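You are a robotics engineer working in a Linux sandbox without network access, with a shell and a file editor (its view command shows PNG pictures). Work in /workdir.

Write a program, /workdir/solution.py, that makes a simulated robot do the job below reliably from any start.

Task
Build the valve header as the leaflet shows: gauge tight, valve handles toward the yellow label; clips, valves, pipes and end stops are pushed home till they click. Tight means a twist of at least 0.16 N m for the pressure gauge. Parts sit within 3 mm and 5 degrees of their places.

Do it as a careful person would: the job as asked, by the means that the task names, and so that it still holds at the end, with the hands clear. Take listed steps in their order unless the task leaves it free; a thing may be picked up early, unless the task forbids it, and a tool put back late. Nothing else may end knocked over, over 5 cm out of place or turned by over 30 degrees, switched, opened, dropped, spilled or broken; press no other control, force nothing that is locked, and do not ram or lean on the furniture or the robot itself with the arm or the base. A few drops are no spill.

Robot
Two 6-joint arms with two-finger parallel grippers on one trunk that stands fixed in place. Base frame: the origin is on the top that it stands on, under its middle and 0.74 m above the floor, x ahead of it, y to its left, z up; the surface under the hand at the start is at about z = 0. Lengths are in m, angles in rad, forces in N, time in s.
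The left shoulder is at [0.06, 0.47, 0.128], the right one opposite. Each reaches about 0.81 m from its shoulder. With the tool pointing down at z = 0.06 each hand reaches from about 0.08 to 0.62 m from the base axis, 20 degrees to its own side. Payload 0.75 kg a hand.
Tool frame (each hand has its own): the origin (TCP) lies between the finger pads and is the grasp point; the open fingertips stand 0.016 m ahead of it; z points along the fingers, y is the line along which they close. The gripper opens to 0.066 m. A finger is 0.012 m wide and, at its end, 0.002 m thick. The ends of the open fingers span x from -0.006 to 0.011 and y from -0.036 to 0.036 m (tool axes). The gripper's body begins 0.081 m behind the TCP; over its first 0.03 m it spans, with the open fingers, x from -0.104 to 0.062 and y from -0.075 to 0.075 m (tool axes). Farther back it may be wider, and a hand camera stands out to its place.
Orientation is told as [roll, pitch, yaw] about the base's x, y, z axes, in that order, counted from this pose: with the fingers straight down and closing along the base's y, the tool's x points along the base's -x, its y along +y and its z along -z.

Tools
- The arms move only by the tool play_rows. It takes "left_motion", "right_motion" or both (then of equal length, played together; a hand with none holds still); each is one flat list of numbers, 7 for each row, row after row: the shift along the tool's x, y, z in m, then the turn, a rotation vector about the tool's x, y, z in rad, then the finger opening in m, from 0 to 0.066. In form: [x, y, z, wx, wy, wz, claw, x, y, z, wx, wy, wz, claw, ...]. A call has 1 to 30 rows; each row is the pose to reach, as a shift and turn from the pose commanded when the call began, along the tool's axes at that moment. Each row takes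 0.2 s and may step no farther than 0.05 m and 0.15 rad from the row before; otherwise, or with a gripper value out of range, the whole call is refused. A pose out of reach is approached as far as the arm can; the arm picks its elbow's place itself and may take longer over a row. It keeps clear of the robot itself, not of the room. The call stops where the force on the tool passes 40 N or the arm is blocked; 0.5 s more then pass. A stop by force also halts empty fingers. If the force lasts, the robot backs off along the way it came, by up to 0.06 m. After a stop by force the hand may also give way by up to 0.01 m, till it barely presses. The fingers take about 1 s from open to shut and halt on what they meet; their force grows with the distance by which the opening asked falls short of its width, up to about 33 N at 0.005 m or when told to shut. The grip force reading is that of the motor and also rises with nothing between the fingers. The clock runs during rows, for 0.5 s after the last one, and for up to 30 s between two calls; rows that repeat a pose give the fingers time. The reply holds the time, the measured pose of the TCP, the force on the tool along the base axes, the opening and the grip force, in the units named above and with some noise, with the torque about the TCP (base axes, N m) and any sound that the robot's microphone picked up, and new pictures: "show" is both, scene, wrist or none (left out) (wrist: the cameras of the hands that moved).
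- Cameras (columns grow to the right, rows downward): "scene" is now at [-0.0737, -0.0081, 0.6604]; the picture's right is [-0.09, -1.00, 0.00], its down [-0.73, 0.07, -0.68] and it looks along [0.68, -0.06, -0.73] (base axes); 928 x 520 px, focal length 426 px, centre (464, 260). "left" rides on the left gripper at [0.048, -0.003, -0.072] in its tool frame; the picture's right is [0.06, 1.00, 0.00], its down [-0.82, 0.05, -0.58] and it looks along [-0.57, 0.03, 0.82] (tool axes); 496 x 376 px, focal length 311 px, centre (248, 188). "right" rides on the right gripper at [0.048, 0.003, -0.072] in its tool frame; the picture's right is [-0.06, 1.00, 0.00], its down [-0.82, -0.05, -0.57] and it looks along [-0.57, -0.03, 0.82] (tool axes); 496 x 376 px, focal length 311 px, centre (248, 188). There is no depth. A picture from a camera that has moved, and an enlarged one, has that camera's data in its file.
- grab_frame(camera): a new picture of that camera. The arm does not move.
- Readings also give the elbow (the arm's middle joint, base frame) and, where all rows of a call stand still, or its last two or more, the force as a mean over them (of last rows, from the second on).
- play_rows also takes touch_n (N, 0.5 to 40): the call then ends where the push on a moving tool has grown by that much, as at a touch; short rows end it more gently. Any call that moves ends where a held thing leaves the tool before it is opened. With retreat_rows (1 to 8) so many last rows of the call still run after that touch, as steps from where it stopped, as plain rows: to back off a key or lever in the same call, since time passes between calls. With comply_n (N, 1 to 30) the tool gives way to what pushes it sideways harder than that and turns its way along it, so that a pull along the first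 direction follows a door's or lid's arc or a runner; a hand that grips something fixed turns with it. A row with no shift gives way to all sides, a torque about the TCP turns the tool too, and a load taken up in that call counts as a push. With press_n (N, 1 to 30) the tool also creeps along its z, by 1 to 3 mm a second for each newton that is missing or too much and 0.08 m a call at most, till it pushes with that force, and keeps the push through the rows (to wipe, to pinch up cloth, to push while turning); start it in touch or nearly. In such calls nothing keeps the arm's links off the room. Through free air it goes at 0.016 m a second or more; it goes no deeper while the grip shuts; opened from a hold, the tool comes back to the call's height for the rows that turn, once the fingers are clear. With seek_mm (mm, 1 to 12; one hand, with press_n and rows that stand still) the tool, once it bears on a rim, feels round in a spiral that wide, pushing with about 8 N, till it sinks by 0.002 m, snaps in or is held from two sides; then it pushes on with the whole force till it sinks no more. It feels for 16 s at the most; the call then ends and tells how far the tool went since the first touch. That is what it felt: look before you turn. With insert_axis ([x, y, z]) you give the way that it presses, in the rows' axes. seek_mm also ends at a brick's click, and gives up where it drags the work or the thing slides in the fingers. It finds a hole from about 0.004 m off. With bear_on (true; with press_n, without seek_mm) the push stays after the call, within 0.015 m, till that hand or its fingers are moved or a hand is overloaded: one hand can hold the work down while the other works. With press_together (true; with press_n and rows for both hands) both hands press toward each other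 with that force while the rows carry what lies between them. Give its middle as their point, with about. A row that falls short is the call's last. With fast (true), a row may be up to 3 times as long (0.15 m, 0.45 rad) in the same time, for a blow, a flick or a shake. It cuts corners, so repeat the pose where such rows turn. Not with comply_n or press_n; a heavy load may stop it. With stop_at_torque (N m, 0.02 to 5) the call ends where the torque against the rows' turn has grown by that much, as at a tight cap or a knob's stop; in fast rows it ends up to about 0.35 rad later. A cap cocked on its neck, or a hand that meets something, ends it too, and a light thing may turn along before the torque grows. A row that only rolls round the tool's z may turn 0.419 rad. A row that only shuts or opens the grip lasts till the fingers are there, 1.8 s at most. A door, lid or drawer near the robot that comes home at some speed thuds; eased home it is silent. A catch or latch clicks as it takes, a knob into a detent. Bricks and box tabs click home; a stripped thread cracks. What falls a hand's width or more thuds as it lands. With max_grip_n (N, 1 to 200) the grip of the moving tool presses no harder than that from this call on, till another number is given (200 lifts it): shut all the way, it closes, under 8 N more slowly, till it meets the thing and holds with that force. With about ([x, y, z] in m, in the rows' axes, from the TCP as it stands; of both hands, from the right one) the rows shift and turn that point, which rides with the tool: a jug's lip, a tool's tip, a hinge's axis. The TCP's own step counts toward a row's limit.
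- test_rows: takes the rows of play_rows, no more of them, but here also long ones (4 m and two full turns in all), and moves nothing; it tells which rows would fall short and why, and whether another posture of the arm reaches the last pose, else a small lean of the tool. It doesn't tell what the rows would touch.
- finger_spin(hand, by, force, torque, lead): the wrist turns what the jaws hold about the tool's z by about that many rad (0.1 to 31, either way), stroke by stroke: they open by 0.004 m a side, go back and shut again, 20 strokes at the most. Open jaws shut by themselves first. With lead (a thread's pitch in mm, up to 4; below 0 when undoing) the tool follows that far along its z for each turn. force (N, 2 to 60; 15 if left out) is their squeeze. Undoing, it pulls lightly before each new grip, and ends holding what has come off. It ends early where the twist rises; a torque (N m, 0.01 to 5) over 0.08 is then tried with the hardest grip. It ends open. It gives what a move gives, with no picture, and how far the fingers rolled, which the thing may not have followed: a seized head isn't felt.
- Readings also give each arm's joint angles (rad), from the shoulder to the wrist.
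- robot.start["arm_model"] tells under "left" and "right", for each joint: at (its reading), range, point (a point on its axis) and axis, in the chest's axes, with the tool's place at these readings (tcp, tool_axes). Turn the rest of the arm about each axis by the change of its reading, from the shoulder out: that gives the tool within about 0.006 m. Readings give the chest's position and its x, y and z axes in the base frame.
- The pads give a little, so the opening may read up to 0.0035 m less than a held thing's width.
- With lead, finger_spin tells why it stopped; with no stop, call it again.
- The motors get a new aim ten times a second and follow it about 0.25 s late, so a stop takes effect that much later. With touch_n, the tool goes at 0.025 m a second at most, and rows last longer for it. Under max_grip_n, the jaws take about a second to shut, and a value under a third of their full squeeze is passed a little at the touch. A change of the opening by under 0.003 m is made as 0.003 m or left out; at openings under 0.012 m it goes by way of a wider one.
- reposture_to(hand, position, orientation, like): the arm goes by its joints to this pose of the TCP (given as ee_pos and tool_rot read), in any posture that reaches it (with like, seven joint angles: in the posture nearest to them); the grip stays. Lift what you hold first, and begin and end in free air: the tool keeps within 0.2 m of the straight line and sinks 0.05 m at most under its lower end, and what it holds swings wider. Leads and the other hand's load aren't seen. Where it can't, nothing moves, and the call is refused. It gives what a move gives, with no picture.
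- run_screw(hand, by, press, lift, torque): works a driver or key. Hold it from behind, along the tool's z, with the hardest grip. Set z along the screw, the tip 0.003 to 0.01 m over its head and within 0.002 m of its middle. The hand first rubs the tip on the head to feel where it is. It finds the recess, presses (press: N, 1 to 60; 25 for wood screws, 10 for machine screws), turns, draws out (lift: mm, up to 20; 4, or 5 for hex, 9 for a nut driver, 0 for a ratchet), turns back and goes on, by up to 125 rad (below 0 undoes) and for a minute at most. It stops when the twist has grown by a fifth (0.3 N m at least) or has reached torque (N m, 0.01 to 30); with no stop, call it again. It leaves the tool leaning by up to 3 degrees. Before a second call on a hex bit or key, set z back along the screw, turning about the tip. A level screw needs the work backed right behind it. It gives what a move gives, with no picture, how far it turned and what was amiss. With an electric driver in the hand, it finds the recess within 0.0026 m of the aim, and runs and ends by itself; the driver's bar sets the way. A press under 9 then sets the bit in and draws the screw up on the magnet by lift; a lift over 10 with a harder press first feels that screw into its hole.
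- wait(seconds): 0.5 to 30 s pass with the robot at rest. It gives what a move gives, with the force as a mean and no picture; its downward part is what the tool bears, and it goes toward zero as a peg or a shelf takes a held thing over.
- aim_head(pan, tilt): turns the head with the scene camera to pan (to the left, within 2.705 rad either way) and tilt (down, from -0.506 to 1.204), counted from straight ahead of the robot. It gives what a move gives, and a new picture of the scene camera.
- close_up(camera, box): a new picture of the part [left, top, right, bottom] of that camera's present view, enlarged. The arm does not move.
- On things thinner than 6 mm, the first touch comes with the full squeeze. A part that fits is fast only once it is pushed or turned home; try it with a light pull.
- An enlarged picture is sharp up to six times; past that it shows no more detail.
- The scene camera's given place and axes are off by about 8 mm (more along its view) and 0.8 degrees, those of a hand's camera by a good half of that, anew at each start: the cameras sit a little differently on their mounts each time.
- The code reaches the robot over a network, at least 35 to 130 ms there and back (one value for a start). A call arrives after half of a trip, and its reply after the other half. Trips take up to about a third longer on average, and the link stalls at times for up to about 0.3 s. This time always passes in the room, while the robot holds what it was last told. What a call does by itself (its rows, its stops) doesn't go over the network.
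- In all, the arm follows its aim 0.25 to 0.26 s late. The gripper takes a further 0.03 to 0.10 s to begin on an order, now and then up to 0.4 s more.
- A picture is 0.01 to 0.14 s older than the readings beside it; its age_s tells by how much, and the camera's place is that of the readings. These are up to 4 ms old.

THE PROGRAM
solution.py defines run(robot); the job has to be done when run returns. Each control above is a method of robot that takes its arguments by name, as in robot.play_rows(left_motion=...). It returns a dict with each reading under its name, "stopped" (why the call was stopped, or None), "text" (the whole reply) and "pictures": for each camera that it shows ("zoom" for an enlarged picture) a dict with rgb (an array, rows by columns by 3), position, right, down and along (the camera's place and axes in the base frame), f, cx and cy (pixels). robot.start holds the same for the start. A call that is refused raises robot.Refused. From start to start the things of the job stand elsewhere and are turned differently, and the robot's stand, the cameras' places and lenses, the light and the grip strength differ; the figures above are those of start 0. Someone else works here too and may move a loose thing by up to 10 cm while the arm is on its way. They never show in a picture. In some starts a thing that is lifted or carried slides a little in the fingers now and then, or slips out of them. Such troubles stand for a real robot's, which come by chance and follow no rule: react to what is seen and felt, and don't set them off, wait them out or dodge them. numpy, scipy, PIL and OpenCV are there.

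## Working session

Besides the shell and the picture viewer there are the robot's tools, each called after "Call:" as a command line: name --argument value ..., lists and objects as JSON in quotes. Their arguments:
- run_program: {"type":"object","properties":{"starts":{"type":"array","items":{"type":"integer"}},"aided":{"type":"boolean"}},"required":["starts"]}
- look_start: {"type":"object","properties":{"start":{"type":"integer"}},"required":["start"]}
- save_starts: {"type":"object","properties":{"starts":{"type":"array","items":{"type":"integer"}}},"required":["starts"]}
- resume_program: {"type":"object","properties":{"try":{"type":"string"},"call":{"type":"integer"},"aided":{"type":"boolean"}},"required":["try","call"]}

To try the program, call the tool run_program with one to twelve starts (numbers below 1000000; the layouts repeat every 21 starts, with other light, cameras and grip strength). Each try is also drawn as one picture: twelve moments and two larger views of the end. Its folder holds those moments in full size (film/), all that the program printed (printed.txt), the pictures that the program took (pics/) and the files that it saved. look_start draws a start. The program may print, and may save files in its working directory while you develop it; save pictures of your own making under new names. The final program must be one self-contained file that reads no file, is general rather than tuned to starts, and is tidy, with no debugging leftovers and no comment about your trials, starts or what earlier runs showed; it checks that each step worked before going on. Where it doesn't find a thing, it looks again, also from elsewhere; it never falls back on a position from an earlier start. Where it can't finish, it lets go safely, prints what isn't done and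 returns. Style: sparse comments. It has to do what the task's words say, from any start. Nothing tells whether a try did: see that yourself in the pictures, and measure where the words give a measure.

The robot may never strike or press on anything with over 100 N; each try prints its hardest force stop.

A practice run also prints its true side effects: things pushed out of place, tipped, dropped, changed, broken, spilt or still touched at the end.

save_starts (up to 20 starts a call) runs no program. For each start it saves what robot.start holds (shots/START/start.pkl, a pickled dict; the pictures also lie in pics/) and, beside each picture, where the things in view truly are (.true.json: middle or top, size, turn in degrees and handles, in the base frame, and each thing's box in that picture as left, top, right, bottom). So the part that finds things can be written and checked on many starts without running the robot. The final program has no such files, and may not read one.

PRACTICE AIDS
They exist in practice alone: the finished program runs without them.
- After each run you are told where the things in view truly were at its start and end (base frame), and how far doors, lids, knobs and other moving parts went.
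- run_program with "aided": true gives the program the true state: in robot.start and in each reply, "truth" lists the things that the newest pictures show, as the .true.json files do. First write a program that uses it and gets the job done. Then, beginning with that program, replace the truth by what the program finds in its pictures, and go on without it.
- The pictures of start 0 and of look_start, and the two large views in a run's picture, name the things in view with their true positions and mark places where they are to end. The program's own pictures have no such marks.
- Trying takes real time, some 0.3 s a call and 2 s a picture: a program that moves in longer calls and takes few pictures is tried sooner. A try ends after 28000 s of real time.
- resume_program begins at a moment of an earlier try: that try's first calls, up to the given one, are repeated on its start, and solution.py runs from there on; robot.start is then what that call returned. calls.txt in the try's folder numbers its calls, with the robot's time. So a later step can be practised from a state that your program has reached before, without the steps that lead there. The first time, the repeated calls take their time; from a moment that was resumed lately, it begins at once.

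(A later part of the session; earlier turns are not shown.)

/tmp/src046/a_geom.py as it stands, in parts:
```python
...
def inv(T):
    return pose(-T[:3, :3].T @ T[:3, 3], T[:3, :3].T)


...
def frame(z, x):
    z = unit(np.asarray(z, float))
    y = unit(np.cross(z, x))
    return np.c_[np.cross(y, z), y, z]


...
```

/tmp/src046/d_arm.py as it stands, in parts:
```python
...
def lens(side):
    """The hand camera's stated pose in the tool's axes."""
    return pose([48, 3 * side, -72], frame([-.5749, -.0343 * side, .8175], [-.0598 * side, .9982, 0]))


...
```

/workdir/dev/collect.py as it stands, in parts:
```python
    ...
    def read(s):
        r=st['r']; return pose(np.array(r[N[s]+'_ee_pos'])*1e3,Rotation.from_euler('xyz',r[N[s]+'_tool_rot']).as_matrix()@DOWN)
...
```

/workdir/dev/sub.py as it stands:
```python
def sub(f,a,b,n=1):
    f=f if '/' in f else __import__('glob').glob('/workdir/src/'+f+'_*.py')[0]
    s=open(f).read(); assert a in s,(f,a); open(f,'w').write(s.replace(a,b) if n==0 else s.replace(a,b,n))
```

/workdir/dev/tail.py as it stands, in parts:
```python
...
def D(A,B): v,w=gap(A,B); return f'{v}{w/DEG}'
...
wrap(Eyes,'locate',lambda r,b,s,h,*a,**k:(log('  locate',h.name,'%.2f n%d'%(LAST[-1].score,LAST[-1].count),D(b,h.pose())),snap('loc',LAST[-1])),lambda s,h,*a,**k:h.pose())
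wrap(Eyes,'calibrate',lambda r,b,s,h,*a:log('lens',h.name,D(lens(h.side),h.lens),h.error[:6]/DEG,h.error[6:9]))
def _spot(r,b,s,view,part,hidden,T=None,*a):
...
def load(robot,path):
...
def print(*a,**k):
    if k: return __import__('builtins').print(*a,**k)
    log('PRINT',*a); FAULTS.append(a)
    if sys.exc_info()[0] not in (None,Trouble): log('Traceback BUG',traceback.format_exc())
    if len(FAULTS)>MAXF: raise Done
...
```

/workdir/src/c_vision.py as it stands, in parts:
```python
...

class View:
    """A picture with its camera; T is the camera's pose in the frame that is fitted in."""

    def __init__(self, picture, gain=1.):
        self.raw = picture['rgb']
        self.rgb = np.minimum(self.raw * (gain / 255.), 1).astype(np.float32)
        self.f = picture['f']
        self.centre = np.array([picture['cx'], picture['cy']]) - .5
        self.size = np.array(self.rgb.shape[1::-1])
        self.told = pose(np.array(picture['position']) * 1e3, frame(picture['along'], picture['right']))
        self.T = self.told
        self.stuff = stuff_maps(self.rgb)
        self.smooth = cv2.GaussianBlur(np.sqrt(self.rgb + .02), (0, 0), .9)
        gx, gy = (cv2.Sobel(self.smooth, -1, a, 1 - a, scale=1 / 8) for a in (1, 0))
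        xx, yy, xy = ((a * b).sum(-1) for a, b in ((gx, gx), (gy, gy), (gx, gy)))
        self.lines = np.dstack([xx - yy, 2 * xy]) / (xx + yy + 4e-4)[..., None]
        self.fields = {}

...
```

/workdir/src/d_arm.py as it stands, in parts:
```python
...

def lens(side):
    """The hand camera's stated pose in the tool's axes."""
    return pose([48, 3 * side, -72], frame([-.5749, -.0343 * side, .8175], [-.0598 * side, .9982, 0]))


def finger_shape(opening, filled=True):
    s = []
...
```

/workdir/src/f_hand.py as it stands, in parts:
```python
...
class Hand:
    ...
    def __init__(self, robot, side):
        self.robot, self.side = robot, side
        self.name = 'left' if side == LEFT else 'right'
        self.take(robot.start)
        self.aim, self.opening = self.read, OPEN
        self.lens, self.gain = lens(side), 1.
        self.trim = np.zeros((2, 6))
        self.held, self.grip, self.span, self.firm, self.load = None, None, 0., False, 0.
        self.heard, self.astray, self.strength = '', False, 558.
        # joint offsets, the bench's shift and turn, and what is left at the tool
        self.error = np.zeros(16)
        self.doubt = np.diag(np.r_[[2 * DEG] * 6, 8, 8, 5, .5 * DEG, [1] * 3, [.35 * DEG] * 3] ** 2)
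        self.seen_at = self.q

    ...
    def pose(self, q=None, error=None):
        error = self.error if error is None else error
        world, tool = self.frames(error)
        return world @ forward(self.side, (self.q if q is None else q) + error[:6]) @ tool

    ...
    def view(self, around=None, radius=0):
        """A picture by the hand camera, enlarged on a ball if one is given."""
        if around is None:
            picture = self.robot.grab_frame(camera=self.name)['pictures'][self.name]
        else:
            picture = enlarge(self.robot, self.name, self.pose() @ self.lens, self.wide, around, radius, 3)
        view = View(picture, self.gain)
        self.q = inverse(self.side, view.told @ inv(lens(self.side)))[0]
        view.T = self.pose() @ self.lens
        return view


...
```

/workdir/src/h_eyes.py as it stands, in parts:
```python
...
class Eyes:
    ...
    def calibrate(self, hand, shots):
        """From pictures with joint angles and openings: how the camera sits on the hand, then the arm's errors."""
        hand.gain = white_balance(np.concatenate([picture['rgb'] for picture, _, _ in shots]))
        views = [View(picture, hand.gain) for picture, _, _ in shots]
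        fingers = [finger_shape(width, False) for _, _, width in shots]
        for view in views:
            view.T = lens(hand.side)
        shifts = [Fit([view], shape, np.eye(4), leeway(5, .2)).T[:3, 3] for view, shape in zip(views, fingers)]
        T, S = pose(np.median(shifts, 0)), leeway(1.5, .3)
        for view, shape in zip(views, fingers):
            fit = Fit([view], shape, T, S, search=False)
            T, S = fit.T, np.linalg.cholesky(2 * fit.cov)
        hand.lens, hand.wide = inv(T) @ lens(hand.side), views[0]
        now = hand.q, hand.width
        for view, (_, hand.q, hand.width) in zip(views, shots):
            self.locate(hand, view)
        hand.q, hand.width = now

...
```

```bash
cd /workdir; cat > /tmp/e.py <<'E'
exec(open('dev/sub.py').read())
sub('d','''def lens(side):
    """The hand camera's stated pose in the tool's axes."""
    return pose([48, 3 * side, -72], frame([-.5749, -.0343 * side, .8175], [-.0598 * side, .9982, 0]))


''','')
sub('f','''        self.lens, self.gain = lens(side), 1.
''','''        self.lens = self.told_lens = inv(self.read) @ camera_pose(robot.start['pictures'][self.name])
        self.gain = 1.
''')
sub('f','view.told @ inv(lens(self.side))','view.told @ inv(self.told_lens)')
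sub('c','''class View:
''','''def camera_pose(picture):
    return pose(np.array(picture['position']) * 1e3, frame(picture['along'], picture['right']))


class View:
''')
sub('c','''        self.told = pose(np.array(picture['position']) * 1e3, frame(picture['along'], picture['right']))
        self.T = self.told
''','''        self.T = self.told = camera_pose(picture)
''')
sub('h','view.T = lens(hand.side)','view.T = hand.told_lens')
sub('h','inv(T) @ lens(hand.side), views[0]','inv(T) @ hand.told_lens, views[0]')
sub('dev/tail.py','D(lens(h.side),h.lens)','D(h.told_lens,h.lens)')
E
python3 /tmp/e.py; cat dev/util.py; ls dev; grep -n "twist\|seated\|NOTE feel gauge\|PRINT" runs/057_start106/log.txt | head -60
```

```text
import sys,glob,json,pickle,time
sys.path.insert(0,'/workdir/dev')
for f in sorted(glob.glob('/workdir/src/*.py')): exec(compile(open(f).read(),f,'exec'))
from mont import mont
np.set_printoptions(precision=2,suppress=True,linewidth=170)
def loadpic(f):
    d=json.load(open(f[:-4]+'.json')); d['rgb']=cv2.imread(f)[...,::-1].copy(); return d
def draw(view,items,others=None,k=1,gamma=1):
    im=cv2.resize(np.ascontiguousarray((255*(view.raw[...,::-1]/255.)**gamma).astype(np.uint8)),None,fx=k,fy=k,interpolation=cv2.INTER_CUBIC)
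    for i,sh in enumerate(items):
        e=Edges(view,sh,others,2000)
        for u,b in zip(e.uv,e.border): cv2.circle(im,tuple(((u+.5)*k*8-4).astype(int)),7,[(0,255,0),(255,0,255),(255,255,0)][i%3] if b else (0,160,255),-1,cv2.LINE_AA,3)
    return im
NAME={-1:'left',1:'right'}
def readT(r,s): return pose(np.array(r[NAME[s]+'_ee_pos'])*1e3,Rotation.from_euler('xyz',r[NAME[s]+'_tool_rot']).as_matrix()@DOWN)
def readq(r,s): return np.delete(np.array(r[NAME[s]+'_joint angles']),2)
def truth(s): return {(t['name'],i):t for i,t in enumerate(json.load(open(f'/workdir/shots/{s}/pics/000_scene.true.json'))['things'])}
F
L
S
base0.py
bias.pkl
bias.py
ch2.sh
chain.py
collect.py
fb.py
fin.py
full.py
geo.py
geo2.py
geo3.py
geo4.py
geo5.py
hp.py
hq.py
land.py
layout.py
mont.py
moves.py
names.py
plot.py
rep.py
sp.py
st.py
sub.py
t.py
t2.py
t3.py
tail.py
taps.py
util.py
x.py
101:[114] NOTE seated header True 0.41 0.52 [-0.1  0.1 -1.3][-0.2 -0.   0. ] true[425. -58.  66.] 90.0 0
211:[231] NOTE feel gauge True 1
215:[237] NOTE seated gauge True 0.35 0.43 [ 3.1 -0.6 -1.4][-1.  -4.4 -0.4] true[424.  38. 111.] 90.0 0
225:[254]     twist 0.03 q5 2.52 -> -0.62 z 120.1
230:[266]     twist 0.03 q5 2.52 -> -0.61 z 121.6
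235:[278]     twist -0.03 q5 2.53 -> -0.61 z 121.1
240:[290]     twist 0.02 q5 2.53 -> -0.60 z 121.9
245:[302]     twist 0.03 q5 2.54 -> -0.59 z 121.5
250:[314]     twist 0.15 q5 2.55 -> -0.58 z 122.7
255:[329]     twist 0.58 q5 2.56 -> 2.22 z 124.5
276:[369]     twist 0.01 q5 2.56 -> -0.58 z 133.6
281:[381]     twist 0.00 q5 2.56 -> -0.57 z 133.1
286:[393]     twist 0.01 q5 2.57 -> -0.57 z 131.8
291:[405]     twist -0.02 q5 2.58 -> -0.56 z 132.1
296:[417]     twist -0.01 q5 2.58 -> -0.55 z 132.3
301:[430]     twist 0.11 q5 2.59 -> -0.54 z 127.8
306:[445]     twist 0.57 q5 2.60 -> 2.26 z 125.5
327:[485]     twist 0.02 q5 2.58 -> -0.55 z 137.4
332:[497]     twist -0.01 q5 2.58 -> -0.55 z 137.7
337:[509]     twist 0.02 q5 2.59 -> -0.54 z 139.4
342:[521]     twist 0.00 q5 2.60 -> -0.54 z 136.5
347:[533]     twist -0.02 q5 2.60 -> -0.54 z 134.7
352:[546]     twist 0.11 q5 2.60 -> -0.53 z 130.8
357:[560]     twist 0.56 q5 2.61 -> 2.29 z 128.7
588:[804] PRINT white pipe: the white pipe is not to be seen
593:[811] PRINT white pipe: the white pipe is not to be seen
598:[818] PRINT white pipe: the white pipe is not to be seen
603:[825] PRINT white pipe: the white pipe is not to be seen
```

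```bash
cd /workdir; sed -n 170,372p runs/057_start106/log.txt | cut -c1-190 | grep -v "bear\|jaws"
```

```text
[188]     slide [-0.1  0.3 -0.2][ 0.  -0.1  0.1] F [ 0.1 -0.4 -0.6] load 0.0
[191] SAVED second clip 191 true[ 425. -174.   68.] -90.0 0 t=466 real=1078 robot=603
[191] plan gauge left w 50.0 firm True cost 11.7 z [ 2.6  2.8 -9.2] at [617.5 229.2  26.4] False 1s
[194]   locate left 0.35 n48 [ 1.8  0.4 -0.6][ 0.1 -0.2 -0.1]
[195]   spot gauge [ 1.8 -0.5 -1.5][-0.1  0.3 -1.3]
[196]     slide [-0.7  1.7  0.6][-0.   0.1  0.2] F [-6.3  5.4 -1.6] load 0.0
[197]   locate left 0.32 n16 [-0.  -0.1 -0.4][-0.1  0.   0.1]
[198]   spot gauge [-1.8  1.2 -0.2][-0.2 -0.1  2.8]
[199]     slide [-0.7 -0.7  1.3][0.1 0.1 0.1] F [-13.4   8.3  -1.9] load 0.0
[201]     slide [ 0.2  0.1 -2.1][ 0.3  0.2 -0.2] F [-5.7  3.7 -3.4] load 0.7
[202]   grip 0.45 w49.0 [ 0.5  0.1 -1. ][-0.2 -0.   0. ] true[610. 232.  45.] -43.0 91
[202]  put False [520. 380.  -0.] z [-0.  -9.2 -3.8] 1s
[204]   grip 0.39 w49.0 [-0.1 -0.1  0.1][ 0.1  0.  -0.2] true[506. 380.  58.] 1.0 1
[205]   locate left 0.34 n180 [0.4 0.1 0.6][-0.1  0.1  0. ]
[206]     slide [ 0.3  0.4 -1.1][-0.  0. -0.] F [ 3.6  0.7 -1.8] load 0.7
[207]     slide [0.4 0.1 3.4][-0.4 -0.2  0.1] F [-2.   0.6  1.5] load 0.7
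[210]     slide [-0.3  1.3 -0.5][-0.   0.2  0.4] F [ 1.4  0.4 -1.4] load 0.0
[210] plan gauge left w 50.0 firm True cost 0.5 z [ 0.  -5.6 -8.3] at [520.5 380.1  38.5] False 0s
[212]   locate left 0.00 n0 [ 0.2  0.6 -1.5][-0.1  0.  -0.1]
[213]   spot gauge [ 0.8  0.3 -2.2][-1.4  0.1  0.1]
[214]     slide [ 0.1 -0.   1.4][ 0.1 -0.3 -0. ] F [ 0.8  0.  -0.6] load 0.0
[215]   locate left 0.00 n0 [-0.   0.4 -0.9][-0.1  0.1  0. ]
[216]   spot gauge [ 0.5  0.3 -0.9][ 0.7  0.  -0.4]
[217]     slide [ 0.4 -1.6  1. ][-0.1 -0.1 -0. ] F [ 1.4  0.1 -0.6] load 0.0
[219]     slide [-0.7  0.3 -0.9][ 0.1  0.1 -0. ] F [ 0.5 -0.1 -2.5] load 0.7
[220]   grip 0.38 w49.0 [0.6 0.5 0.1][ 0.1 -0.  -0.3] true[508. 380.  56.] 1.0 1
[220]  put True [434.7  37.4  76. ] z [ 5.6 -0.1 -8.3] 0s
[223]   grip 0.41 w49.0 [-0.   0.4 -0. ][-0.1 -0.   0.1] true[425.  37. 136.] 90.0 1
[224]   locate left 0.44 n136 [1.3 0.5 0. ][ 0.2 -0.2 -0. ]
[225]     slide [ 0.1 -0.6 -0.2][-0.  -0.1  0.1] F [ 4.  -7.9 -0.2] load 0.7
[227]   held 0.42 off [ 0.9 -1.3 -0.6] tilt [-0.1  0.3] yaw -1.3 dgrip [ 0.   0.4 -0. ][-0.1 -0.   0.2] true[425.  37. 125.] 90.0 1
[228]     slide [0.5 0.7 0. ][0.2 0.  0.1] F [ 3.9 -6.   0.6] load 0.7
[230]   held 0.41 off [ 0.8  0.8 -1.1] tilt [ 0.1 -0.2] yaw -0.7 dgrip [ 0.   0.1 -0.1][ 0.  -0.  -0.1] true[425.  39. 125.] 91.0 1
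[231]     tap [0. 0.] -> [ 0.  -0.8 -0.3] F [-0.8 -0.1 -2.4]
[231] NOTE feel gauge True 1
[232]     slide [-1.1 -0.2 -0.4][ 0.1 -0.1 -0.2] F [-3.5  6.3 -6.1] load 0.7
[234]     slide [-0.5  2.3  0.2][ 0.4 -0.  -0.1] F [-2.3  6.4 -2.7] load 0.0
[237] NOTE seated gauge True 0.35 0.43 [ 3.1 -0.6 -1.4][-1.  -4.4 -0.4] true[424.  38. 111.] 90.0 0
[239]   locate left 0.33 n326 [ 0.4  0.4 -0.7][-0.1 -0.1  0.2]
[240]   spot gauge [ 0.7  2.4 -2.1][-0.1 -1.3 -0.6]
[241]     slide [ 0.7 -0.8 -3. ][-0.1 -0.1  0. ] F [ 6.8 -9.2  3.4] load 0.0
[242]   locate left 0.26 n340 [ 0.3  1.  -0.5][-0.  -0.1  0. ]
[243]   spot gauge [-1.8  0.3 -1. ][0.  1.4 0.6]
[244]     slide [0.2 1.2 2. ][-0.1 -0.2  0.1] F [ 7.8 -9.2  2.2] load 0.0
[245]     slide [-0.5  1.6 -0.6][ 0.1  0.1 -0.2] F [-3.3  4.  -2.9] load 0.0
[254]     twist 0.03 q5 2.52 -> -0.62 z 120.1
[266]     twist 0.03 q5 2.52 -> -0.61 z 121.6
[278]     twist -0.03 q5 2.53 -> -0.61 z 121.1
[290]     twist 0.02 q5 2.53 -> -0.60 z 121.9
[302]     twist 0.03 q5 2.54 -> -0.59 z 121.5
[314]     twist 0.15 q5 2.55 -> -0.58 z 122.7
[329]     twist 0.58 q5 2.56 -> 2.22 z 124.5
[369]     twist 0.01 q5 2.56 -> -0.58 z 133.6
[381]     twist 0.00 q5 2.56 -> -0.57 z 133.1
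[393]     twist 0.01 q5 2.57 -> -0.57 z 131.8
[405]     twist -0.02 q5 2.58 -> -0.56 z 132.1
[417]     twist -0.01 q5 2.58 -> -0.55 z 132.3
[430]     twist 0.11 q5 2.59 -> -0.54 z 127.8
[445]     twist 0.57 q5 2.60 -> 2.26 z 125.5
[485]     twist 0.02 q5 2.58 -> -0.55 z 137.4
[497]     twist -0.01 q5 2.58 -> -0.55 z 137.7
[509]     twist 0.02 q5 2.59 -> -0.54 z 139.4
[521]     twist 0.00 q5 2.60 -> -0.54 z 136.5
[533]     twist -0.02 q5 2.60 -> -0.54 z 134.7
[546]     twist 0.11 q5 2.60 -> -0.53 z 130.8
[560]     twist 0.56 q5 2.61 -> 2.29 z 128.7
[563]     slide [ 0.1 -0.1  0.7][-0.2 -0.1 -0.3] F [-5.5  7.4 -4. ] load 0.0
[566] SAVED gauge 566 true[424.  37. 107.] 78.0 0 t=1254 real=2604 robot=2114
[566] plan blue valve right w 37.3 firm True cost 15.5 z [ -0.2  -0.4 -10. ] at [ 315.2 -268.8   21.6] False 12s
[569]   locate right 0.23 n70 [-0.7 -0.3 -0.8][-0.  -0.2  0.2]
[570]   spot blue valve [-2.9  1.  -4.1][-0.5  3.4 -1. ]
[570]   ends blue valve 0.48 0.40 lead 0.21 [-9.5 -0.5 -3. ]
[571]     slide [-1.5 -0.8 -0. ][-0.1 -0.   0.2] F [-3.2 -1.9 -0.5] load 0.0
[572]   locate right 0.20 n49 [-0.4  0.7 -0.2][-0.1  0.   0. ]
[573]   spot blue valve [0.5 0.4 0.2][-0.1 -0.2 -0. ]
[573]   ends blue valve 0.44 0.37 lead 0.28 [-9.5 -0.5 -3.1]
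[574]     slide [ 1.7  0.9 -0.1][-0.1 -0.  -0.1] F [ 4.   3.9 -2.5] load 0.0
[576]     slide [-0.4  0.1  0.1][ 0.1  0.1 -0.1] F [ 1.1  1.  -1.9] load 0.4
```

```bash
cd /workdir; for r in runs/057_* runs/053_*; do echo "$r: $(grep 'twist' $r/log.txt | awk '{printf "%s(%.2f) ", $3, $5-$7}') | $(grep 'NOTE seated gauge' $r/log.txt | sed 's/.*true//' | tr '\n' ' ') | $(grep 'SAVED gauge' $r/log.txt | sed 's/.*true//; s/t=.*//')"; done
```

```text
runs/057_start100: 0.03(3.13) 0.00(3.14) 0.03(3.13) 0.03(3.13) -0.00(3.14) 0.31(3.13) 0.81(0.10)  | [425. 135. 111.] 89.0 0  | [423. 138. 107.] 89.0 0 
runs/057_start101: 0.02(3.14) 0.02(3.13) 0.01(3.14) -0.07(3.14) -0.04(3.14) 0.26(3.13) 0.76(0.10)  | [425.  36. 111.] 90.0 0  | [425.  36. 107.] 90.0 0 
runs/057_start102:  |  | 
runs/057_start103:  |  | 
runs/057_start104: -0.04(3.13) -0.01(3.13) 0.02(3.14) 0.00(3.14) -0.01(3.14) 0.25(3.13) 0.72(0.10)  | [425. 137. 111.] 90.0 0  | [425. 137. 107.] 90.0 0 
runs/057_start1041: 0.01(3.14) 0.02(3.14) -0.01(3.14) 0.00(3.13) 0.06(3.13) 0.28(3.12) 0.84(0.09)  | [426.  36. 111.] 86.0 0  | [426.  37. 107.] 85.0 0 
runs/057_start105:  |  | 
runs/057_start1057: 0.02(3.13) 0.01(3.12) 0.04(3.13) 0.01(3.13) 0.01(3.13) 0.29(3.12) 0.77(0.10)  | [425. 136. 111.] -90.0 0  | [425. 135. 107.] -90.0 0 
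runs/057_start1059: -0.00(3.13) -0.03(3.13) -0.02(3.13) -0.02(3.13) 0.01(3.13) 0.26(3.12) 0.77(0.10)  | [425. 136. 111.] 90.0 0  | [426. 136. 107.] 89.0 0 
runs/057_start106: 0.03(3.14) 0.03(3.13) -0.03(3.14) 0.02(3.13) 0.03(3.13) 0.15(3.13) 0.58(0.34) 0.01(3.14) 0.00(3.13) 0.01(3.14) -0.02(3.14) -0.01(3.13) 0.11(3.13) 0.57(0.34) 0.02(3.13) -0.01(3.13) 0.02(3.13) 0.00(3.14) -0.02(3.14) 0.11(3.13) 0.56(0.32)  | [424.  38. 111.] 90.0 0  | [424.  37. 107.] 78.0 0 
runs/057_start1061:  |  | 
runs/057_start108:  |  | 
runs/053_start1060: 0.00(3.14) -0.00(3.13) -0.00(3.13) 0.01(3.13) 0.00(3.13) 0.26(3.12) 0.81(0.09)  | [425. 135. 111.] 91.0 0  | [424. 136. 107.] 91.0 0 
runs/053_start1061:  |  | 
runs/053_start65: -0.03(3.13) -0.02(3.13) -0.02(3.13) -0.00(3.13) -0.00(3.13) 0.12(3.13) 0.43(0.31)  | [426. 136. 111.] 91.0 0  | [424. 138. 107.] 76.0 0 
runs/053_start69: 0.03(3.13) 0.01(3.13) -0.01(3.13) 0.02(3.14) -0.01(3.14) 0.31(3.13) 0.67(0.10)  | [426.  36. 111.] 90.0 0  | [424.  38. 107.] 90.0 0 
runs/053_start70: 0.02(3.14) -0.03(3.13) -0.00(3.14) -0.04(3.13) 0.01(3.13) 0.30(3.13) 0.76(0.09)  | [425. 137. 111.] 90.0 0  | [424. 138. 107.] 90.0 0 
runs/053_start71: -0.00(3.13) 0.01(3.14) 0.03(3.13) 0.02(3.12) 0.00(3.13) 0.30(3.12) 0.66(0.10)  | [425. 135. 111.] 90.0 0  | [427. 135. 107.] 89.0 0 
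runs/053_start72: 0.01(3.14) -0.03(3.13) -0.03(3.14) -0.00(3.14) -0.02(3.14) 0.27(3.12) 0.83(0.10)  | [426. 136. 111.] 91.0 0  | [425. 137. 107.] 91.0 0 
runs/053_start88: 0.02(3.13) -0.05(3.14) -0.02(3.13) -0.03(3.14) -0.06(3.14) 0.26(3.13) 0.65(0.10)  | [425. 135. 111.] 90.0 0  | [426. 135. 107.] 89.0 0 
```

```bash
cd /workdir; sed -n 225,335p runs/057_start106/calls.txt | cut -c1-260 | sed -n '22,110p' | tail -50; ls runs/057_start106 | grep -v "^[op]0\|^[op]1\|state"
```

```text
285 662.8 s play_rows
286 664.7 s play_rows
287 666.7 s play_rows
288 668.9 s play_rows
289 670.9 s play_rows
290 671.8 s play_rows
291 673.0 s play_rows
292 674.9 s play_rows
293 680.2 s play_rows
294 681.9 s play_rows
295 683.1 s play_rows
296 684.1 s play_rows
297 686.0 s play_rows
298 688.1 s play_rows
299 690.0 s play_rows
300 692.0 s play_rows
301 694.0 s play_rows
302 694.9 s play_rows
303 696.1 s play_rows
304 697.9 s play_rows
305 703.1 s play_rows
306 705.0 s play_rows
307 706.2 s play_rows
308 707.2 s play_rows
309 709.4 s play_rows
310 711.3 s play_rows
311 713.4 s play_rows
312 715.6 s play_rows
313 717.6 s play_rows
314 718.6 s play_rows
315 719.8 s play_rows
316 721.7 s play_rows
317 726.9 s play_rows
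318 728.9 s play_rows
319 730.0 s play_rows
320 731.0 s play_rows
321 732.0 s play_rows
322 733.0 s play_rows
323 734.0 s play_rows
324 735.0 s play_rows
325 736.1 s play_rows
326 737.0 s play_rows
327 738.3 s play_rows
328 739.3 s play_rows
329 740.2 s play_rows
330 741.4 s play_rows
331 743.0 s play_rows
332 744.2 s play_rows
333 746.0 s play_rows
334 751.2 s play_rows
calls.txt
episodes.pkl
film
film.png
log.txt
pics
printed.txt
servo.pkl
solution.py
```

```bash
cd /workdir; ls runs | tail -32 | tr '\n' ' '; for r in runs/054_* runs/055_* runs/056_*; do echo "== $r"; grep -v "slide" $r/log.txt | cut -c1-170 | head -70; done
```

```text
047_start83 047_start88 047_start96 047_start98 047_start99 052_start1057 052_start1059 052_start1060 052_start1061 053_start1060 053_start1061 053_start65 053_start69 053_start70 053_start71 053_start72 053_start88 054_start65 055_start65 056_start65 057_start100 057_start101 057_start102 057_start103 057_start104 057_start1041 057_start105 057_start1057 057_start1059 057_start106 057_start1061 057_start108 == runs/054_start65
[163] plan gauge left w 50.0 firm True cost 2.4 z [-3.  -4.8 -8.3] at [366.3 353.8  26.4] False 1s
[165]   locate left 0.27 n201 [ 3.7 -0.1 -2.1][-0.6 -0.3 -0.4]
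[166]   spot gauge [ 4.2  1.7 -3.7][ 93.2 152.8  -1.7]
[168]   locate left 0.18 n104 [-0.   0.1 -1. ][-0.2  0.1  0.1]
[169]   spot gauge [-0.4 -0.4 -0.3][-0.6  0.4  0. ]
[171]     jaws 0 -> 48.8 33.2
[173]   grip 0.43 w48.8 [ 0.6  1.7 -0.8][-1.1 -0.   1.7] true[354. 360.  48.] 148.0 90
[173]  put True [436.  128.9  76. ] z [ 8.3 -0.2 -5.5] 0s
[175]   grip 0.43 w48.8 [-0.  0. -0.][ 0.1 -0.   0.1] true[424. 138. 132.] 90.0 1
[176]   locate left 0.40 n137 [ 0.2  1.  -0.5][0.  0.2 0.1]
[179]   held 0.43 off [ 1.  -0.1 -1.9] tilt [0.1 0.3] yaw -0.4 dgrip [-0.  -0.  -0.1][ 0.2 -0.   0.1] true[425. 136. 122.] 90.0 1
[180]     tap [0. 0.] -> [0.9 0.6 3.6] F [-2.3  3.   0.7]
[181]     tap [-0.8 -0.7] -> [-0.6 -1.9  5.6] F [-1.   0.5  3.7]
[182]     tap [-0.7  0.2] -> [ 0.4  0.9 -0.5] F [ 1.5 -0.4 -3.2]
[182] NOTE feel gauge True 3
[184]     jaws 62.300000000000004 -> 62.8 0.0
[187] NOTE seated gauge True 0.39 0.38 [ 3.3 -0.1 -2. ][-0.1 -5.  -0.8] true[426. 137. 111.] 90.0 0
[189]   locate left 0.27 n356 [-0.2  0.  -0.8][0.1 0.2 0.1]
[190]   spot gauge [ 0.3  1.2 -1.6][-0.  -0.   0.3]
[192]   locate left 0.24 n299 [ 0.6 -0.6 -0.8][-0.3 -0.1 -0.1]
[193]   spot gauge [-0.7  0.9 -1.2][-0.   0.4 -0.2]
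[195]     jaws 0 -> 21.0 33.0
[196]     bear 2 [-0.  -0.  -0.1][-0.  0. -0.] F [-0.5  1.6  4.2] 
[203]    tw q5 -0.757 felt 0.16 [{'name': 'pressure gauge', 'centre': [0.425, 0.137, 0.11], 'size': [0.05, 0.023, 0.07], 'yaw': -87.0, 'tilt': 0, 'foot_top_z': [0.075, 0.
[205]    tw q5 -0.804 felt 0.15 [{'name': 'pressure gauge', 'centre': [0.425, 0.137, 0.11], 'size': [0.05, 0.023, 0.07], 'yaw': -90.0, 'tilt': 0, 'foot_top_z': [0.075, 0.
[205]     twist -0.01 q5 2.33 -> -0.80 z 120.3
[206]     bear 0 [ 0. -0. -0.][ 0.   0.  -0.1] F [ 0.8 -1.5 -0.9] 
[207]     jaws 66.0 -> 66.0 0.0
[209]     jaws 0 -> 21.0 32.2
[210]     bear 2 [-0.  -0.  -0.1][-0.  0. -0.] F [ 4.2 -3.4  6.8] 
[217]    tw q5 -0.760 felt 0.17 [{'name': 'pressure gauge', 'centre': [0.425, 0.137, 0.109], 'size': [0.05, 0.023, 0.07], 'yaw': 93.0, 'tilt': 0, 'foot_top_z': [0.074, 0.
[219]    tw q5 -0.799 felt 0.15 [{'name': 'pressure gauge', 'centre': [0.425, 0.137, 0.109], 'size': [0.05, 0.023, 0.07], 'yaw': 91.0, 'tilt': 0, 'foot_top_z': [0.074, 0.
[219]     twist -0.01 q5 2.34 -> -0.80 z 119.4
[220]     bear 0 [0.  0.  0.1][ 0. -0.  0.] F [-2.4  2.4  0.1] 
[221]     jaws 66.0 -> 65.5 0.1
[223]     jaws 0 -> 21.0 33.5
[224]     bear 2 [-0.  0. -0.][ 0.   0.  -0.1] F [-0.8  0.4  5.4] 
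[231]    tw q5 -0.749 felt 0.11 [{'name': 'pressure gauge', 'centre': [0.425, 0.138, 0.109], 'size': [0.05, 0.023, 0.07], 'yaw': -86.0, 'tilt': 0, 'foot_top_z': [0.074, 0
[233]    tw q5 -0.795 felt 0.14 [{'name': 'pressure gauge', 'centre': [0.425, 0.138, 0.109], 'size': [0.05, 0.023, 0.07], 'yaw': -89.0, 'tilt': 0, 'foot_top_z': [0.074, 0
[233]     twist -0.02 q5 2.34 -> -0.80 z 118.8
[234]     bear 0 [0.  0.  0.1][ 0. -0.  0.] F [-3.4  2.6  0.1] 
[235]     jaws 66.0 -> 65.8 0.2
[237]     jaws 0 -> 21.3 33.2
[238]     bear 2 [0. 0. 0.][0. 0. 0.] F [-1.2  1.2  3.9] 
[245]    tw q5 -0.750 felt 0.17 [{'name': 'pressure gauge', 'centre': [0.425, 0.138, 0.108], 'size': [0.05, 0.023, 0.07], 'yaw': 94.0, 'tilt': 0, 'foot_top_z': [0.073, 0.
[247]    tw q5 -0.795 felt 0.12 [{'name': 'pressure gauge', 'centre': [0.425, 0.138, 0.108], 'size': [0.05, 0.023, 0.07], 'yaw': 91.0, 'tilt': 0, 'foot_top_z': [0.073, 0.
[247]     twist -0.04 q5 2.34 -> -0.79 z 118.6
[248]     bear 0 [-0.  -0.1 -0. ][ 0.   0.1 -0.1] F [-2.6  1.7 -0.5] 
[249]     jaws 66.0 -> 65.8 0.1
[251]     jaws 0 -> 21.3 32.4
[252]     bear 2 [ 0.1  0.1 -0.1][ 0.  0. -0.] F [-4.6  3.5  3.7] 
[259]    tw q5 -0.749 felt 0.16 [{'name': 'pressure gauge', 'centre': [0.424, 0.138, 0.107], 'size': [0.05, 0.023, 0.07], 'yaw': -86.0, 'tilt': 0, 'foot_top_z': [0.072, 0
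[261]    tw q5 -0.791 felt 0.14 [{'name': 'pressure gauge', 'centre': [0.424, 0.138, 0.107], 'size': [0.05, 0.023, 0.07], 'yaw': -89.0, 'tilt': 0, 'foot_top_z': [0.072, 0
[261]     twist -0.02 q5 2.35 -> -0.79 z 118.2
[262]     bear 0 [-0.   0.   0.1][-0.1 -0.  -0.1] F [-3.7  2.3  0.3] 
[263]     jaws 66.0 -> 65.8 0.1
[265]     jaws 0 -> 21.0 32.6
[266]     bear 2 [-0.1 -0.   0. ][-0. -0. -0.] F [-4.1  3.5  3.3] 
[273]    tw q5 -0.741 felt 0.45 [{'name': 'pressure gauge', 'centre': [0.426, 0.137, 0.107], 'size': [0.05, 0.023, 0.07], 'yaw': 94.0, 'tilt': 0, 'foot_top_z': [0.071, 0.
[275]    tw q5 -0.764 felt 0.43 [{'name': 'pressure gauge', 'centre': [0.426, 0.137, 0.107], 'size': [0.05, 0.023, 0.07], 'yaw': 93.0, 'tilt': 0, 'foot_top_z': [0.071, 0.
[277]    tw q5 -0.775 felt 0.46 [{'name': 'pressure gauge', 'centre': [0.426, 0.137, 0.107], 'size': [0.05, 0.023, 0.07], 'yaw': 92.0, 'tilt': 0, 'foot_top_z': [0.071, 0.
[277]     twist 0.30 q5 2.35 -> -0.77 z 118.1
[278]     bear 0 [-0.1  0.1  0.1][-0.   0.1  0. ] F [-6.3  5.7 -0.5] 
[279]     jaws 66.0 -> 65.8 0.1
[281]     jaws 0 -> 21.0 32.7
[282]     bear 2 [-0.1  0.1 -0.1][-0.1 -0.1 -0. ] F [-2.5  1.5  5.4] 
[285]    tw q5 2.267 felt 0.97 [{'name': 'pressure gauge', 'centre': [0.426, 0.137, 0.106], 'size': [0.05, 0.023, 0.07], 'yaw': 90.0, 'tilt': 0, 'foot_top_z': [0.071, 0.1
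[285]     twist 0.81 q5 2.36 -> 2.27 z 118.5
[286]     bear 0 [-0.   0.   0.1][-0.1  0.  -0.1] F [-2.3  2.7 -0.5] 
[287]     jaws 66.0 -> 66.0 0.0
== runs/055_start65
[163] plan gauge left w 50.0 firm True cost 3.7 z [-3.  -4.8 -8.3] at [366.3 353.8  26.4] False 0s
[165]   locate left 0.26 n203 [ 3.6 -0.2 -2.1][-0.6 -0.2 -0.4]
[166]   spot gauge [ 4.1  1.6 -3.5][ 93.1 152.9  -2. ]
[168]   locate left 0.18 n105 [-0.1  0.  -0.9][-0.2  0.1  0.1]
[169]   spot gauge [-0.4 -0.4 -0.3][-0.7  0.5  0.1]
[171]     jaws 0 -> 48.8 32.6
[172]    ! play_rows stopped in row 5 (left hand): the held thing left the tool; the commanded pose is now the measured one []
[172] PRINT gauge: it slipped out of the fingers
[173]     jaws 12.0 -> 12.0 0.0
[179]   inspect gauge 1 None (array([367.5, 354.6,  26.4]), array([ 5.4,  8.4, -0.1]))
[179] plan gauge left w 50.0 firm True cost 5.2 z [-4.5 -7.1 -5.4] at [367.5 354.6  26.4] False 0s
[181]   locate left 0.24 n287 [ 0.4 -2.1  0.9][ 0.2  0.1 -0. ]
[182]   spot gauge [ 0.2 -0.1 -0.5][-0.5 -0.3 -1. ]
[184]   locate left 0.28 n230 [ 0.5 -2.4 -0.6][ 0.  -0.3  0. ]
[185]   spot gauge [ 0.8 -1.1 -4.7][ 2.9 -2.1  0.2]
[187]     jaws 0 -> 48.8 33.0
[189]   grip 0.45 w48.8 [-4.4  0.3 -0.2][ 0.  -2.9  0. ] true[355. 360.  47.] 147.0 91
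[189]  put True [436.  128.9  76. ] z [ 5.4 -2.6 -8. ] 0s
[192]   grip 0.44 w48.8 [ 0.1  0.2 -0.2][ 0.1  0.  -0.1] true[424. 137. 139.] 65.0 1
[193]   locate left 0.41 n196 [-0.5  0.1  1.1][-0.2  0.2  0.2]
[196]   held 0.40 off [-0.2 -0.   0.5] tilt [0.  0.4] yaw -25.2 dgrip [ 0.  -0.3 -0. ][0.  0.  0.1] true[426. 137. 127.] 65.0 0
[197]     tap [0. 0.] -> [ 0.2 -0.2 -0.9] F [ 4.1 -2.9 -0.3]
[197] NOTE feel gauge True 1
[199]     jaws 62.300000000000004 -> 61.7 0.1
[203] NOTE seated gauge True 0.41 0.38 [ 1.4 -0.7 -1.9][-1.3 -2.3 -2.1] true[426. 136. 111.] 65.0 0
[205]   locate left 0.27 n262 [-0.3 -0.5 -1.3][-0.   0.4 -0. ]
[206]   spot gauge [ 0.2  2.2 -3. ][-0.   0.1 -0.1]
[208]   locate left 0.22 n238 [ 0.1 -0.2 -0.9][-0.1  0.1  0.1]
[209]   spot gauge [ 0.  -0.5  0.4][ 0.   0.  -0.2]
[212]     jaws 0 -> 21.0 33.3
[213]     bear 2 [ 0.1 -0.  -0.1][-0.  -0.1  0.1] F [ 0.6 -2.2  5.7] 
[216]    tw q5 1.202 felt 0.16 [([0.426, 0.136, 0.111], 25.0)]
[218]    tw q5 0.602 felt 0.14 [([0.426, 0.136, 0.11], -9.0)]
[220]    tw q5 0.003 felt 0.18 [([0.426, 0.136, 0.11], -44.0)]
[222]    tw q5 -0.592 felt 0.14 [([0.426, 0.136, 0.11], -78.0)]
[224]    tw q5 -1.193 felt 0.17 [([0.426, 0.136, 0.11], -112.0)]
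[226]    tw q5 -1.241 felt 0.17 [([0.426, 0.136, 0.11], -115.0)]
[226]     twist 0.01 q5 1.89 -> -1.24 z 121.4
[227]     bear 0 [-0.   0.   0.1][ 0. -0.  0.] F [ 6.9 -7.5  4.8] 
[228]     jaws 66.0 -> 66.0 0.0
[230]     jaws 0 -> 21.0 33.2
[231]     bear 2 [ 0.  -0.  -0.2][-0.  0. -0.] F [ 5.1 -5.1 11.3] 
[238]    tw q5 -1.189 felt 0.18 [([0.427, 0.136, 0.109], 68.0)]
[240]    tw q5 -1.231 felt 0.17 [([0.427, 0.136, 0.109], 66.0)]
[240]     twist 0.01 q5 1.90 -> -1.23 z 120.8
[241]     bear 0 [-0.  -0.   0.1][ 0.   0.  -0.1] F [-2.6  2.1  0.2] 
[242]     jaws 66.0 -> 66.0 0.0
[244]     jaws 0 -> 21.0 32.9
[245]     bear 2 [ 0.  -0.  -0.1][-0.  -0.1 -0. ] F [ 5.  -4.2 10.2] 
[252]    tw q5 -1.176 felt 0.17 [([0.426, 0.136, 0.109], -111.0)]
[254]    tw q5 -1.219 felt 0.15 [([0.426, 0.136, 0.109], -114.0)]
[254]     twist -0.01 q5 1.91 -> -1.22 z 120.8
[255]     bear 0 [-0.  0. -0.][0.  0.1 0. ] F [-3.6  2.5  0.5] 
[256]     jaws 66.0 -> 65.8 0.1
[258]     jaws 0 -> 21.3 32.9
[259]     bear 2 [0. 0. 0.][0. 0. 0.] F [-7.3  5.6  2.7] 
[266]    tw q5 -1.168 felt 0.15 [([0.427, 0.136, 0.108], 69.0)]
[268]    tw q5 -1.207 felt 0.12 [([0.427, 0.136, 0.108], 67.0)]
[268]     twist -0.04 q5 1.92 -> -1.21 z 119.7
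[269]     bear 0 [-0.   0.   0.1][ 0.   0.1 -0.2] F [-3.3  2.8  0.1] 
[270]     jaws 66.0 -> 66.0 0.0
[272]     jaws 0 -> 21.0 33.5
[273]     bear 2 [-0.1  0.1  0. ][-0.1 -0.2 -0. ] F [-0.3 -1.   6.9] 
[280]    tw q5 -1.154 felt 0.15 [([0.427, 0.136, 0.107], -110.0)]
[282]    tw q5 -1.199 felt 0.13 [([0.427, 0.136, 0.107], -112.0)]
[282]     twist -0.03 q5 1.93 -> -1.20 z 119.4
[283]     bear 0 [-0.   0.   0.1][-0.   0.1 -0.1] F [-3.5  2.4  0.7] 
[284]     jaws 66.0 -> 65.5 0.0
[286]     jaws 0 -> 21.0 33.2
[287]     bear 2 [0.1 0.1 0. ][-0.1 -0.1 -0. ] F [-0.5  0.6  6.5] 
== runs/056_start65
[163] plan gauge left w 50.0 firm True cost 2.4 z [-3.  -4.8 -8.3] at [366.3 353.8  26.4] False 0s
[165]   locate left 0.25 n201 [ 3.5 -0.2 -2.1][-0.6 -0.2 -0.3]
[166]   spot gauge [ 4.   1.6 -3.6][ 93.1 152.9  -1.9]
[168]   locate left 0.18 n105 [ 0.1  0.1 -1.1][-0.1  0.   0.1]
[169]   spot gauge [-0.3 -0.4 -0.2][-0.8  0.5  0.1]
[171]     jaws 0 -> 48.8 32.7
[173]   grip 0.45 w48.8 [ 0.7 -0.2 -0.9][ 0.2 -0.  -0.2] true[354. 359.  48.] 149.0 90
[173]  put True [436.  128.9  76. ] z [ 8.3 -0.  -5.5] 0s
[175]   grip 0.42 w48.8 [-0.  0. -0.][ 0.2 -0.   0.1] true[424. 137. 132.] 90.0 1
[176]   locate left 0.40 n136 [ 0.3  1.1 -0.6][0.1 0.2 0.1]
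[179]   held 0.43 off [-0.4  0.9 -1.9] tilt [0.4 0.2] yaw -0.1 dgrip [ 0.  0. -0.][ 0.2 -0.   0.1] true[424. 138. 122.] 90.0 1
[180]     tap [0. 0.] -> [-0.1 -1.7 -0.8] F [ 0.9 -0.8 -4. ]
[180] NOTE feel gauge True 1
[182]     jaws 62.300000000000004 -> 61.7 0.1
[185] NOTE seated gauge True 0.40 0.38 [ 3.1 -0.3 -2.2][-0.1 -4.7 -1.2] true[426. 136. 111.] 90.0 0
[187]   locate left 0.28 n350 [-0.1  0.2 -0.7][0.1 0.2 0.1]
[188]   spot gauge [ 0.1  0.7 -1.5][-0.   0.2  0. ]
[190]   locate left 0.24 n293 [ 0.  -0.1 -0.8][-0.1  0.1  0.1]
[191]   spot gauge [-0.6  0.8 -1.3][-0.   0.2 -0.1]
[193]     jaws 0 -> 21.0 33.2
[194]     bear 6 [-0.1  0.1 -0.1][-0.2 -0.2 -0.1] F [ 1.9 -1.4  8.3] 
[201]     twist -0.01 q5 2.33 -> -0.80 z 120.9
[202]     bear 0 [-0.2 -0.   0.1][ 0.   0.  -0.1] F [-0.8  0.5  0.2] 
[203]     jaws 66.0 -> 66.0 0.0
[205]    tw roll -3.14 q5 2.34 F [ 3.7 -2.7 -0.4] [([0.425, 0.137, 0.11], -89.0)]
[206]     jaws 0 -> 21.0 33.2
[207]     bear 2 [-0.1  0.1  0. ][ 0.  -0.1 -0. ] F [-1.8  0.1  2.3] 
[214]     twist -0.06 q5 2.34 -> -0.79 z 120.7
[215]     bear 0 [0. 0. 0.][0. 0. 0.] F [ 0.7 -0.8  0.4] 
[216]     jaws 66.0 -> 65.5 0.0
[218]    tw roll -3.14 q5 2.34 F [ 4.2 -3.5  0.5] [([0.425, 0.137, 0.109], 91.0)]
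[219]     jaws 0 -> 21.0 33.5
[220]     bear 2 [-0.1  0.1 -0.1][-0.1 -0.1 -0. ] F [-1.3  1.8  3.2] 
[227]     twist -0.03 q5 2.34 -> -0.79 z 120.3
[228]     bear 0 [ 0.  -0.   0.1][ 0.   0.  -0.1] F [-0.2  0.9 -0.3] 
[229]     jaws 66.0 -> 65.8 0.0
[231]    tw roll -3.14 q5 2.34 F [ 4.6 -3.5  0.8] [([0.425, 0.137, 0.109], -89.0)]
[232]     jaws 0 -> 21.0 33.1
[233]     bear 2 [-0.  -0.  -0.1][-0.  0. -0.] F [-4.   4.7  4.2] 
[240]     twist -0.02 q5 2.35 -> -0.79 z 120.7
[241]     bear 0 [ 0.1  0.  -0. ][0. 0. 0.] F [ 8.7 -7.2  4.9] 
[242]     jaws 66.0 -> 65.8 0.1
[244]    tw roll -3.14 q5 2.35 F [ 7.4 -5.3  0.7] [([0.425, 0.137, 0.108], 92.0)]
[245]     jaws 0 -> 21.0 32.9
[246]     bear 2 [-0.1  0.1  0. ][-0.1 -0.1 -0. ] F [-2.2  1.3  4. ] 
[253]     twist -0.03 q5 2.35 -> -0.78 z 120.6
[254]     bear 0 [-0.1 -0.   0.1][ 0.   0.  -0.1] F [-3.7  4.  -0.5] 
[255]     jaws 66.0 -> 65.8 0.0
[257]    tw roll -3.14 q5 2.35 F [ 0.   0.3 -1.1] [([0.425, 0.137, 0.107], -88.0)]
[258]     jaws 0 -> 21.0 32.5
[259]     bear 2 [ 0.1  0.1 -0.1][-0.1 -0.1 -0. ] F [-4.7  4.9  2.1] 
[267]     twist 0.27 q5 2.36 -> -0.77 z 119.7
[268]     bear 0 [-0.1  0.   0.1][-0. -0.  0.] F [ 2.8 -2.  -0.4] 
[269]     jaws 66.0 -> 65.8 0.0
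[271]    tw roll -3.14 q5 2.36 F [ 3.8 -3.5  0.2] [([0.425, 0.137, 0.107], 93.0)]
[272]     jaws 0 -> 21.3 33.3
[273]     bear 2 [-0. -0.  0.][-0.1 -0.1 -0. ] F [-4.1  4.1  3.7] 
[275]     twist 0.72 q5 2.37 -> 2.28 z 119.9
[276]     bear 0 [-0.  0. -0.][-0.1  0.  -0.1] F [ 4.4 -4.3  0.4] 
[277]    tw wound 1082.0528383944707 [([0.425, 0.137, 0.107], 90.0)]
[279]    tw roll -0.09 q5 2.35 F [-4.   3.4  0.5] [([0.425, 0.137, 0.107], 91.0)]
[280]     bear 0 [-0.  -0.  -0.1][-0.  0. -0.] F [ 6.2 -6.6  2.5] 
[281]     jaws 66.0 -> 65.8 0.1
[283]    tw roll 3.14 q5 -0.79 F [-3.8  3.4 -2. ] [([0.425, 0.137, 0.107], 91.0)]
[284]     jaws 0 -> 21.0 33.4
[286]    tw roll -3.14 q5 2.34 F [ 5.5 -4.8 -0.2] [([0.424, 0.138, 0.107], -90.0)]
[287]     bear 0 [-0.  -0.1  0.1][-0.1 -0.1  0.1] F [-8.8  6.2 -7.6] 
[288]     jaws 66.0 -> 65.5 0.0
[290]    tw roll 3.14 q5 -0.79 F [-0.4 -0.3 -0.8] [([0.424, 0.138, 0.107], -90.0)]
[291]     jaws 0 -> 21.0 32.7
```

```bash
cd /workdir; sed -n 220,226p runs/057_start106/log.txt | cut -c1-170; sed -n 254,278p runs/057_start106/log.txt | cut -c1-170; echo; grep -A12 "NOTE seated gauge" runs/057_start104/log.txt | cut -c1-170;  grep -A12 "NOTE seated gauge" runs/053_start65/log.txt | cut -c1-170
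```

```text
[243]   spot gauge [-1.8  0.3 -1. ][0.  1.4 0.6]
[244]     slide [0.2 1.2 2. ][-0.1 -0.2  0.1] F [ 7.8 -9.2  2.2] load 0.0
[245]     slide [-0.5  1.6 -0.6][ 0.1  0.1 -0.2] F [-3.3  4.  -2.9] load 0.0
[246]     jaws 0 -> 21.3 30.0
[247]     bear 6 [-0.5  0.2  0. ][-0.   0.1  0. ] F [-4.3  4.6  8. ] 
[254]     twist 0.03 q5 2.52 -> -0.62 z 120.1
[255]     bear 0 [0. 0. 0.][-0.  -0.  -0.1] F [ 3.9 -5.  -0.4] 
[319]     bear 2 [-0.1 -0.   0. ][-0.1 -0.   0. ] F [-6.2  7.9  2.5] 
[329]     twist 0.58 q5 2.56 -> 2.22 z 124.5
[330]     bear 0 [0.1 0.1 0.1][0.1 0.2 0.1] F [-10.4  12.7  -8.3] 
[332]     bear 0 [-0.  -0.1 -0. ][0.1 0.  0.1] F [-11.3  14.8  -8.4] 
[333]     jaws 66.0 -> 65.8 0.2
[335]     jaws 0 -> 21.3 30.3
[337]     bear 0 [ 0.  0. -0.][0.1 0.1 0.1] F [-3.3  4.4 -2.4] 
[338]     jaws 66.0 -> 65.5 0.0
[340]     jaws 0 -> 21.3 30.2
[342]     bear 0 [-0.1  0.   0.1][-0.   0.1  0.1] F [-13.1  14.6  -1.9] 
[343]     jaws 66.0 -> 65.8 0.0
[345]     jaws 0 -> 21.3 30.1
[347]     bear 0 [-0.3  0.   0.1][0.1 0.1 0.1] F [-13.2  15.6  -8.5] 
[348]     jaws 66.0 -> 65.8 0.1
[350]     jaws 0 -> 21.3 29.6
[352]     bear 0 [ 0.1 -0.   0.1][-0.   0.1  0. ] F [-12.9  15.8  -2. ] 
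[353]     jaws 66.0 -> 65.8 0.0
[355]     jaws 0 -> 21.3 29.9
[357]     bear 0 [-0.1  0.   0.1][0.  0.  0.1] F [-7.2  8.6 -4.1] 
[358]     jaws 66.0 -> 65.8 0.0
[360]     jaws 0 -> 21.3 30.4
[362]     bear 6 [-0.4 -0.4 -0.3][0.2 0.2 0. ] F [-9.6 11.2  5.2] 
[369]     twist 0.01 q5 2.56 -> -0.58 z 133.6
[370]     bear 0 [-0.1  0.   0.1][ 0.  -0.1 -0.2] F [-8.4  9.2  0.1] 
[371]     jaws 66.0 -> 65.8 0.0

[196] NOTE seated gauge True 0.38 0.45 [ 3.1 -0.  -1.4][-0.2 -4.6 -1.8] true[425. 137. 111.] 90.0 0
[198]   locate left 0.32 n349 [-1.  -0.1 -0.6][-0.1  0.1  0. ]
[199]   spot gauge [-0.6  1.2 -2.5][-0.  -0.6 -0.7]
[200]     slide [ 0.6 -0.4  0.6][-0.2 -0.1  0.1] F [ 1.4 -1.5 -0.4] load 0.0
[201]   locate left 0.27 n314 [-0.6  0.6 -0.9][ 0.1  0.  -0.1]
[202]   spot gauge [-0.3  0.3 -0.4][-0.   0.3  0.1]
[203]     slide [-1.   1.2 -0.2][0.1 0.3 0.1] F [-6.   3.7 -2.5] load 0.0
[204]     jaws 0 -> 21.1 30.2
[205]     bear 6 [ 0.1 -0.  -0.3][-0.  0. -0.] F [ 0.7 -0.6 10.5] 
[212]     twist -0.04 q5 2.27 -> -0.86 z 121.0
[213]     bear 0 [-0.  -0.1  0.2][-0.   0.  -0.1] F [-0.4  1.   1.5] 
[214]     jaws 66.0 -> 65.5 0.1
[216]     jaws 0 -> 21.1 30.1
[192] NOTE seated gauge True 0.40 0.38 [ 3.1 -0.3 -2. ][-0.3 -4.7 -1. ] true[426. 136. 111.] 91.0 0
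[194]   locate left 0.28 n356 [-0.4  0.2 -0.4][-0.   0.1 -0. ]
[195]   spot gauge [-0.1  0.8 -1.4][-0.   0.1  0.7]
[196]     slide [-1.4  0.  -0.5][0.1 0.2 0.2] F [-1.   0.9 -0.8] load 0.0
[197]   locate left 0.24 n293 [ 0.  -0.1 -0.5][-0.1  0.   0. ]
[198]   spot gauge [-0.7  0.7 -1.4][-0.   0.3 -0.1]
[199]     slide [ 0.9 -0.8 -1.9][-0.1 -0.1 -0.3] F [ 8.5 -8.   1.1] load 0.0
[200]     slide [-0.  -0.2 -0.4][-0.1 -0.1 -0.3] F [ 5.8 -5.   0.6] load 0.0
[201]     jaws 0 -> 21.3 33.3
[202]     bear 2 [-0.1  0.1 -0.1][0.1 0.1 0. ] F [-5.6  5.2  2.4] 
[209]     twist -0.03 q5 2.34 -> -0.79 z 121.3
[210]     bear 0 [-0.1 -0.   0.1][ 0.   0.  -0.2] F [-3.6  3.3  0. ] 
[211]     jaws 66.0 -> 66.0 0.0
```

```bash
cd /workdir; ls start0/pics; python3 -c "
import json
d=json.load(open('shots/0/pics/000_scene.true.json'))
print({k:v for k,v in d.items() if k!='things'})
for t in d['things']:
    if 'gauge' in t['name'] or 'valve' in t['name'] or 'header' in t['name']: print(t)
"; ls runs/001* runs/002* | head -40
```

```text
000_left.json
000_left.png
000_right.json
000_right.png
000_scene.json
000_scene.png
{'time_s': 0.0}
{'name': 'brass header', 'centre': [0.575, 0.041, 0.039], 'size': [0.318, 0.032, 0.049], 'yaw': 90.0, 'tilt': 0, 'foot_top_z': [0.014, 0.063], 'box': [336, 226, 492, 257]}
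{'name': 'pressure gauge', 'centre': [0.6, 0.36, 0.049], 'size': [0.05, 0.023, 0.07], 'yaw': 90.0, 'tilt': 0, 'foot_top_z': [0.014, 0.084], 'box': [246, 221, 271, 252]}
{'name': 'red push-fit valve', 'centre': [0.599, -0.235, 0.024], 'size': [0.024, 0.038, 0.062], 'yaw': 164.0, 'tilt': 90, 'foot_top_z': [0.007, 0.04], 'box': [529, 219, 542, 236]}
{'name': 'white push-fit valve', 'centre': [0.632, -0.054, 0.024], 'size': [0.024, 0.038, 0.062], 'yaw': 69.0, 'tilt': 90, 'foot_top_z': [0.007, 0.04], 'box': [449, 217, 467, 231]}
{'name': 'blue push-fit valve', 'centre': [0.293, -0.196, 0.01], 'size': [0.024, 0.038, 0.062], 'yaw': 173.0, 'tilt': 90, 'foot_top_z': [-0.007, 0.026], 'box': [537, 346, 576, 370]}
{'name': 'header mount', 'centre': [0.425, 0.05, 0.042], 'size': [0.34, 0.11, 0.056], 'yaw': 90.0, 'tilt': 0, 'foot_top_z': [0.014, 0.07], 'box': [313, 271, 507, 335]}
{'name': 'valve header board', 'centre': [0.485, 0.05, 0.016], 'size': [0.7, 0.33, 0.032], 'yaw': 90.0, 'tilt': 0, 'foot_top_z': [0.0, 0.032], 'box': [201, 219, 612, 372]}
runs/002_start1:
picsls: cannot access 'runs/001*': No such file or directory
```

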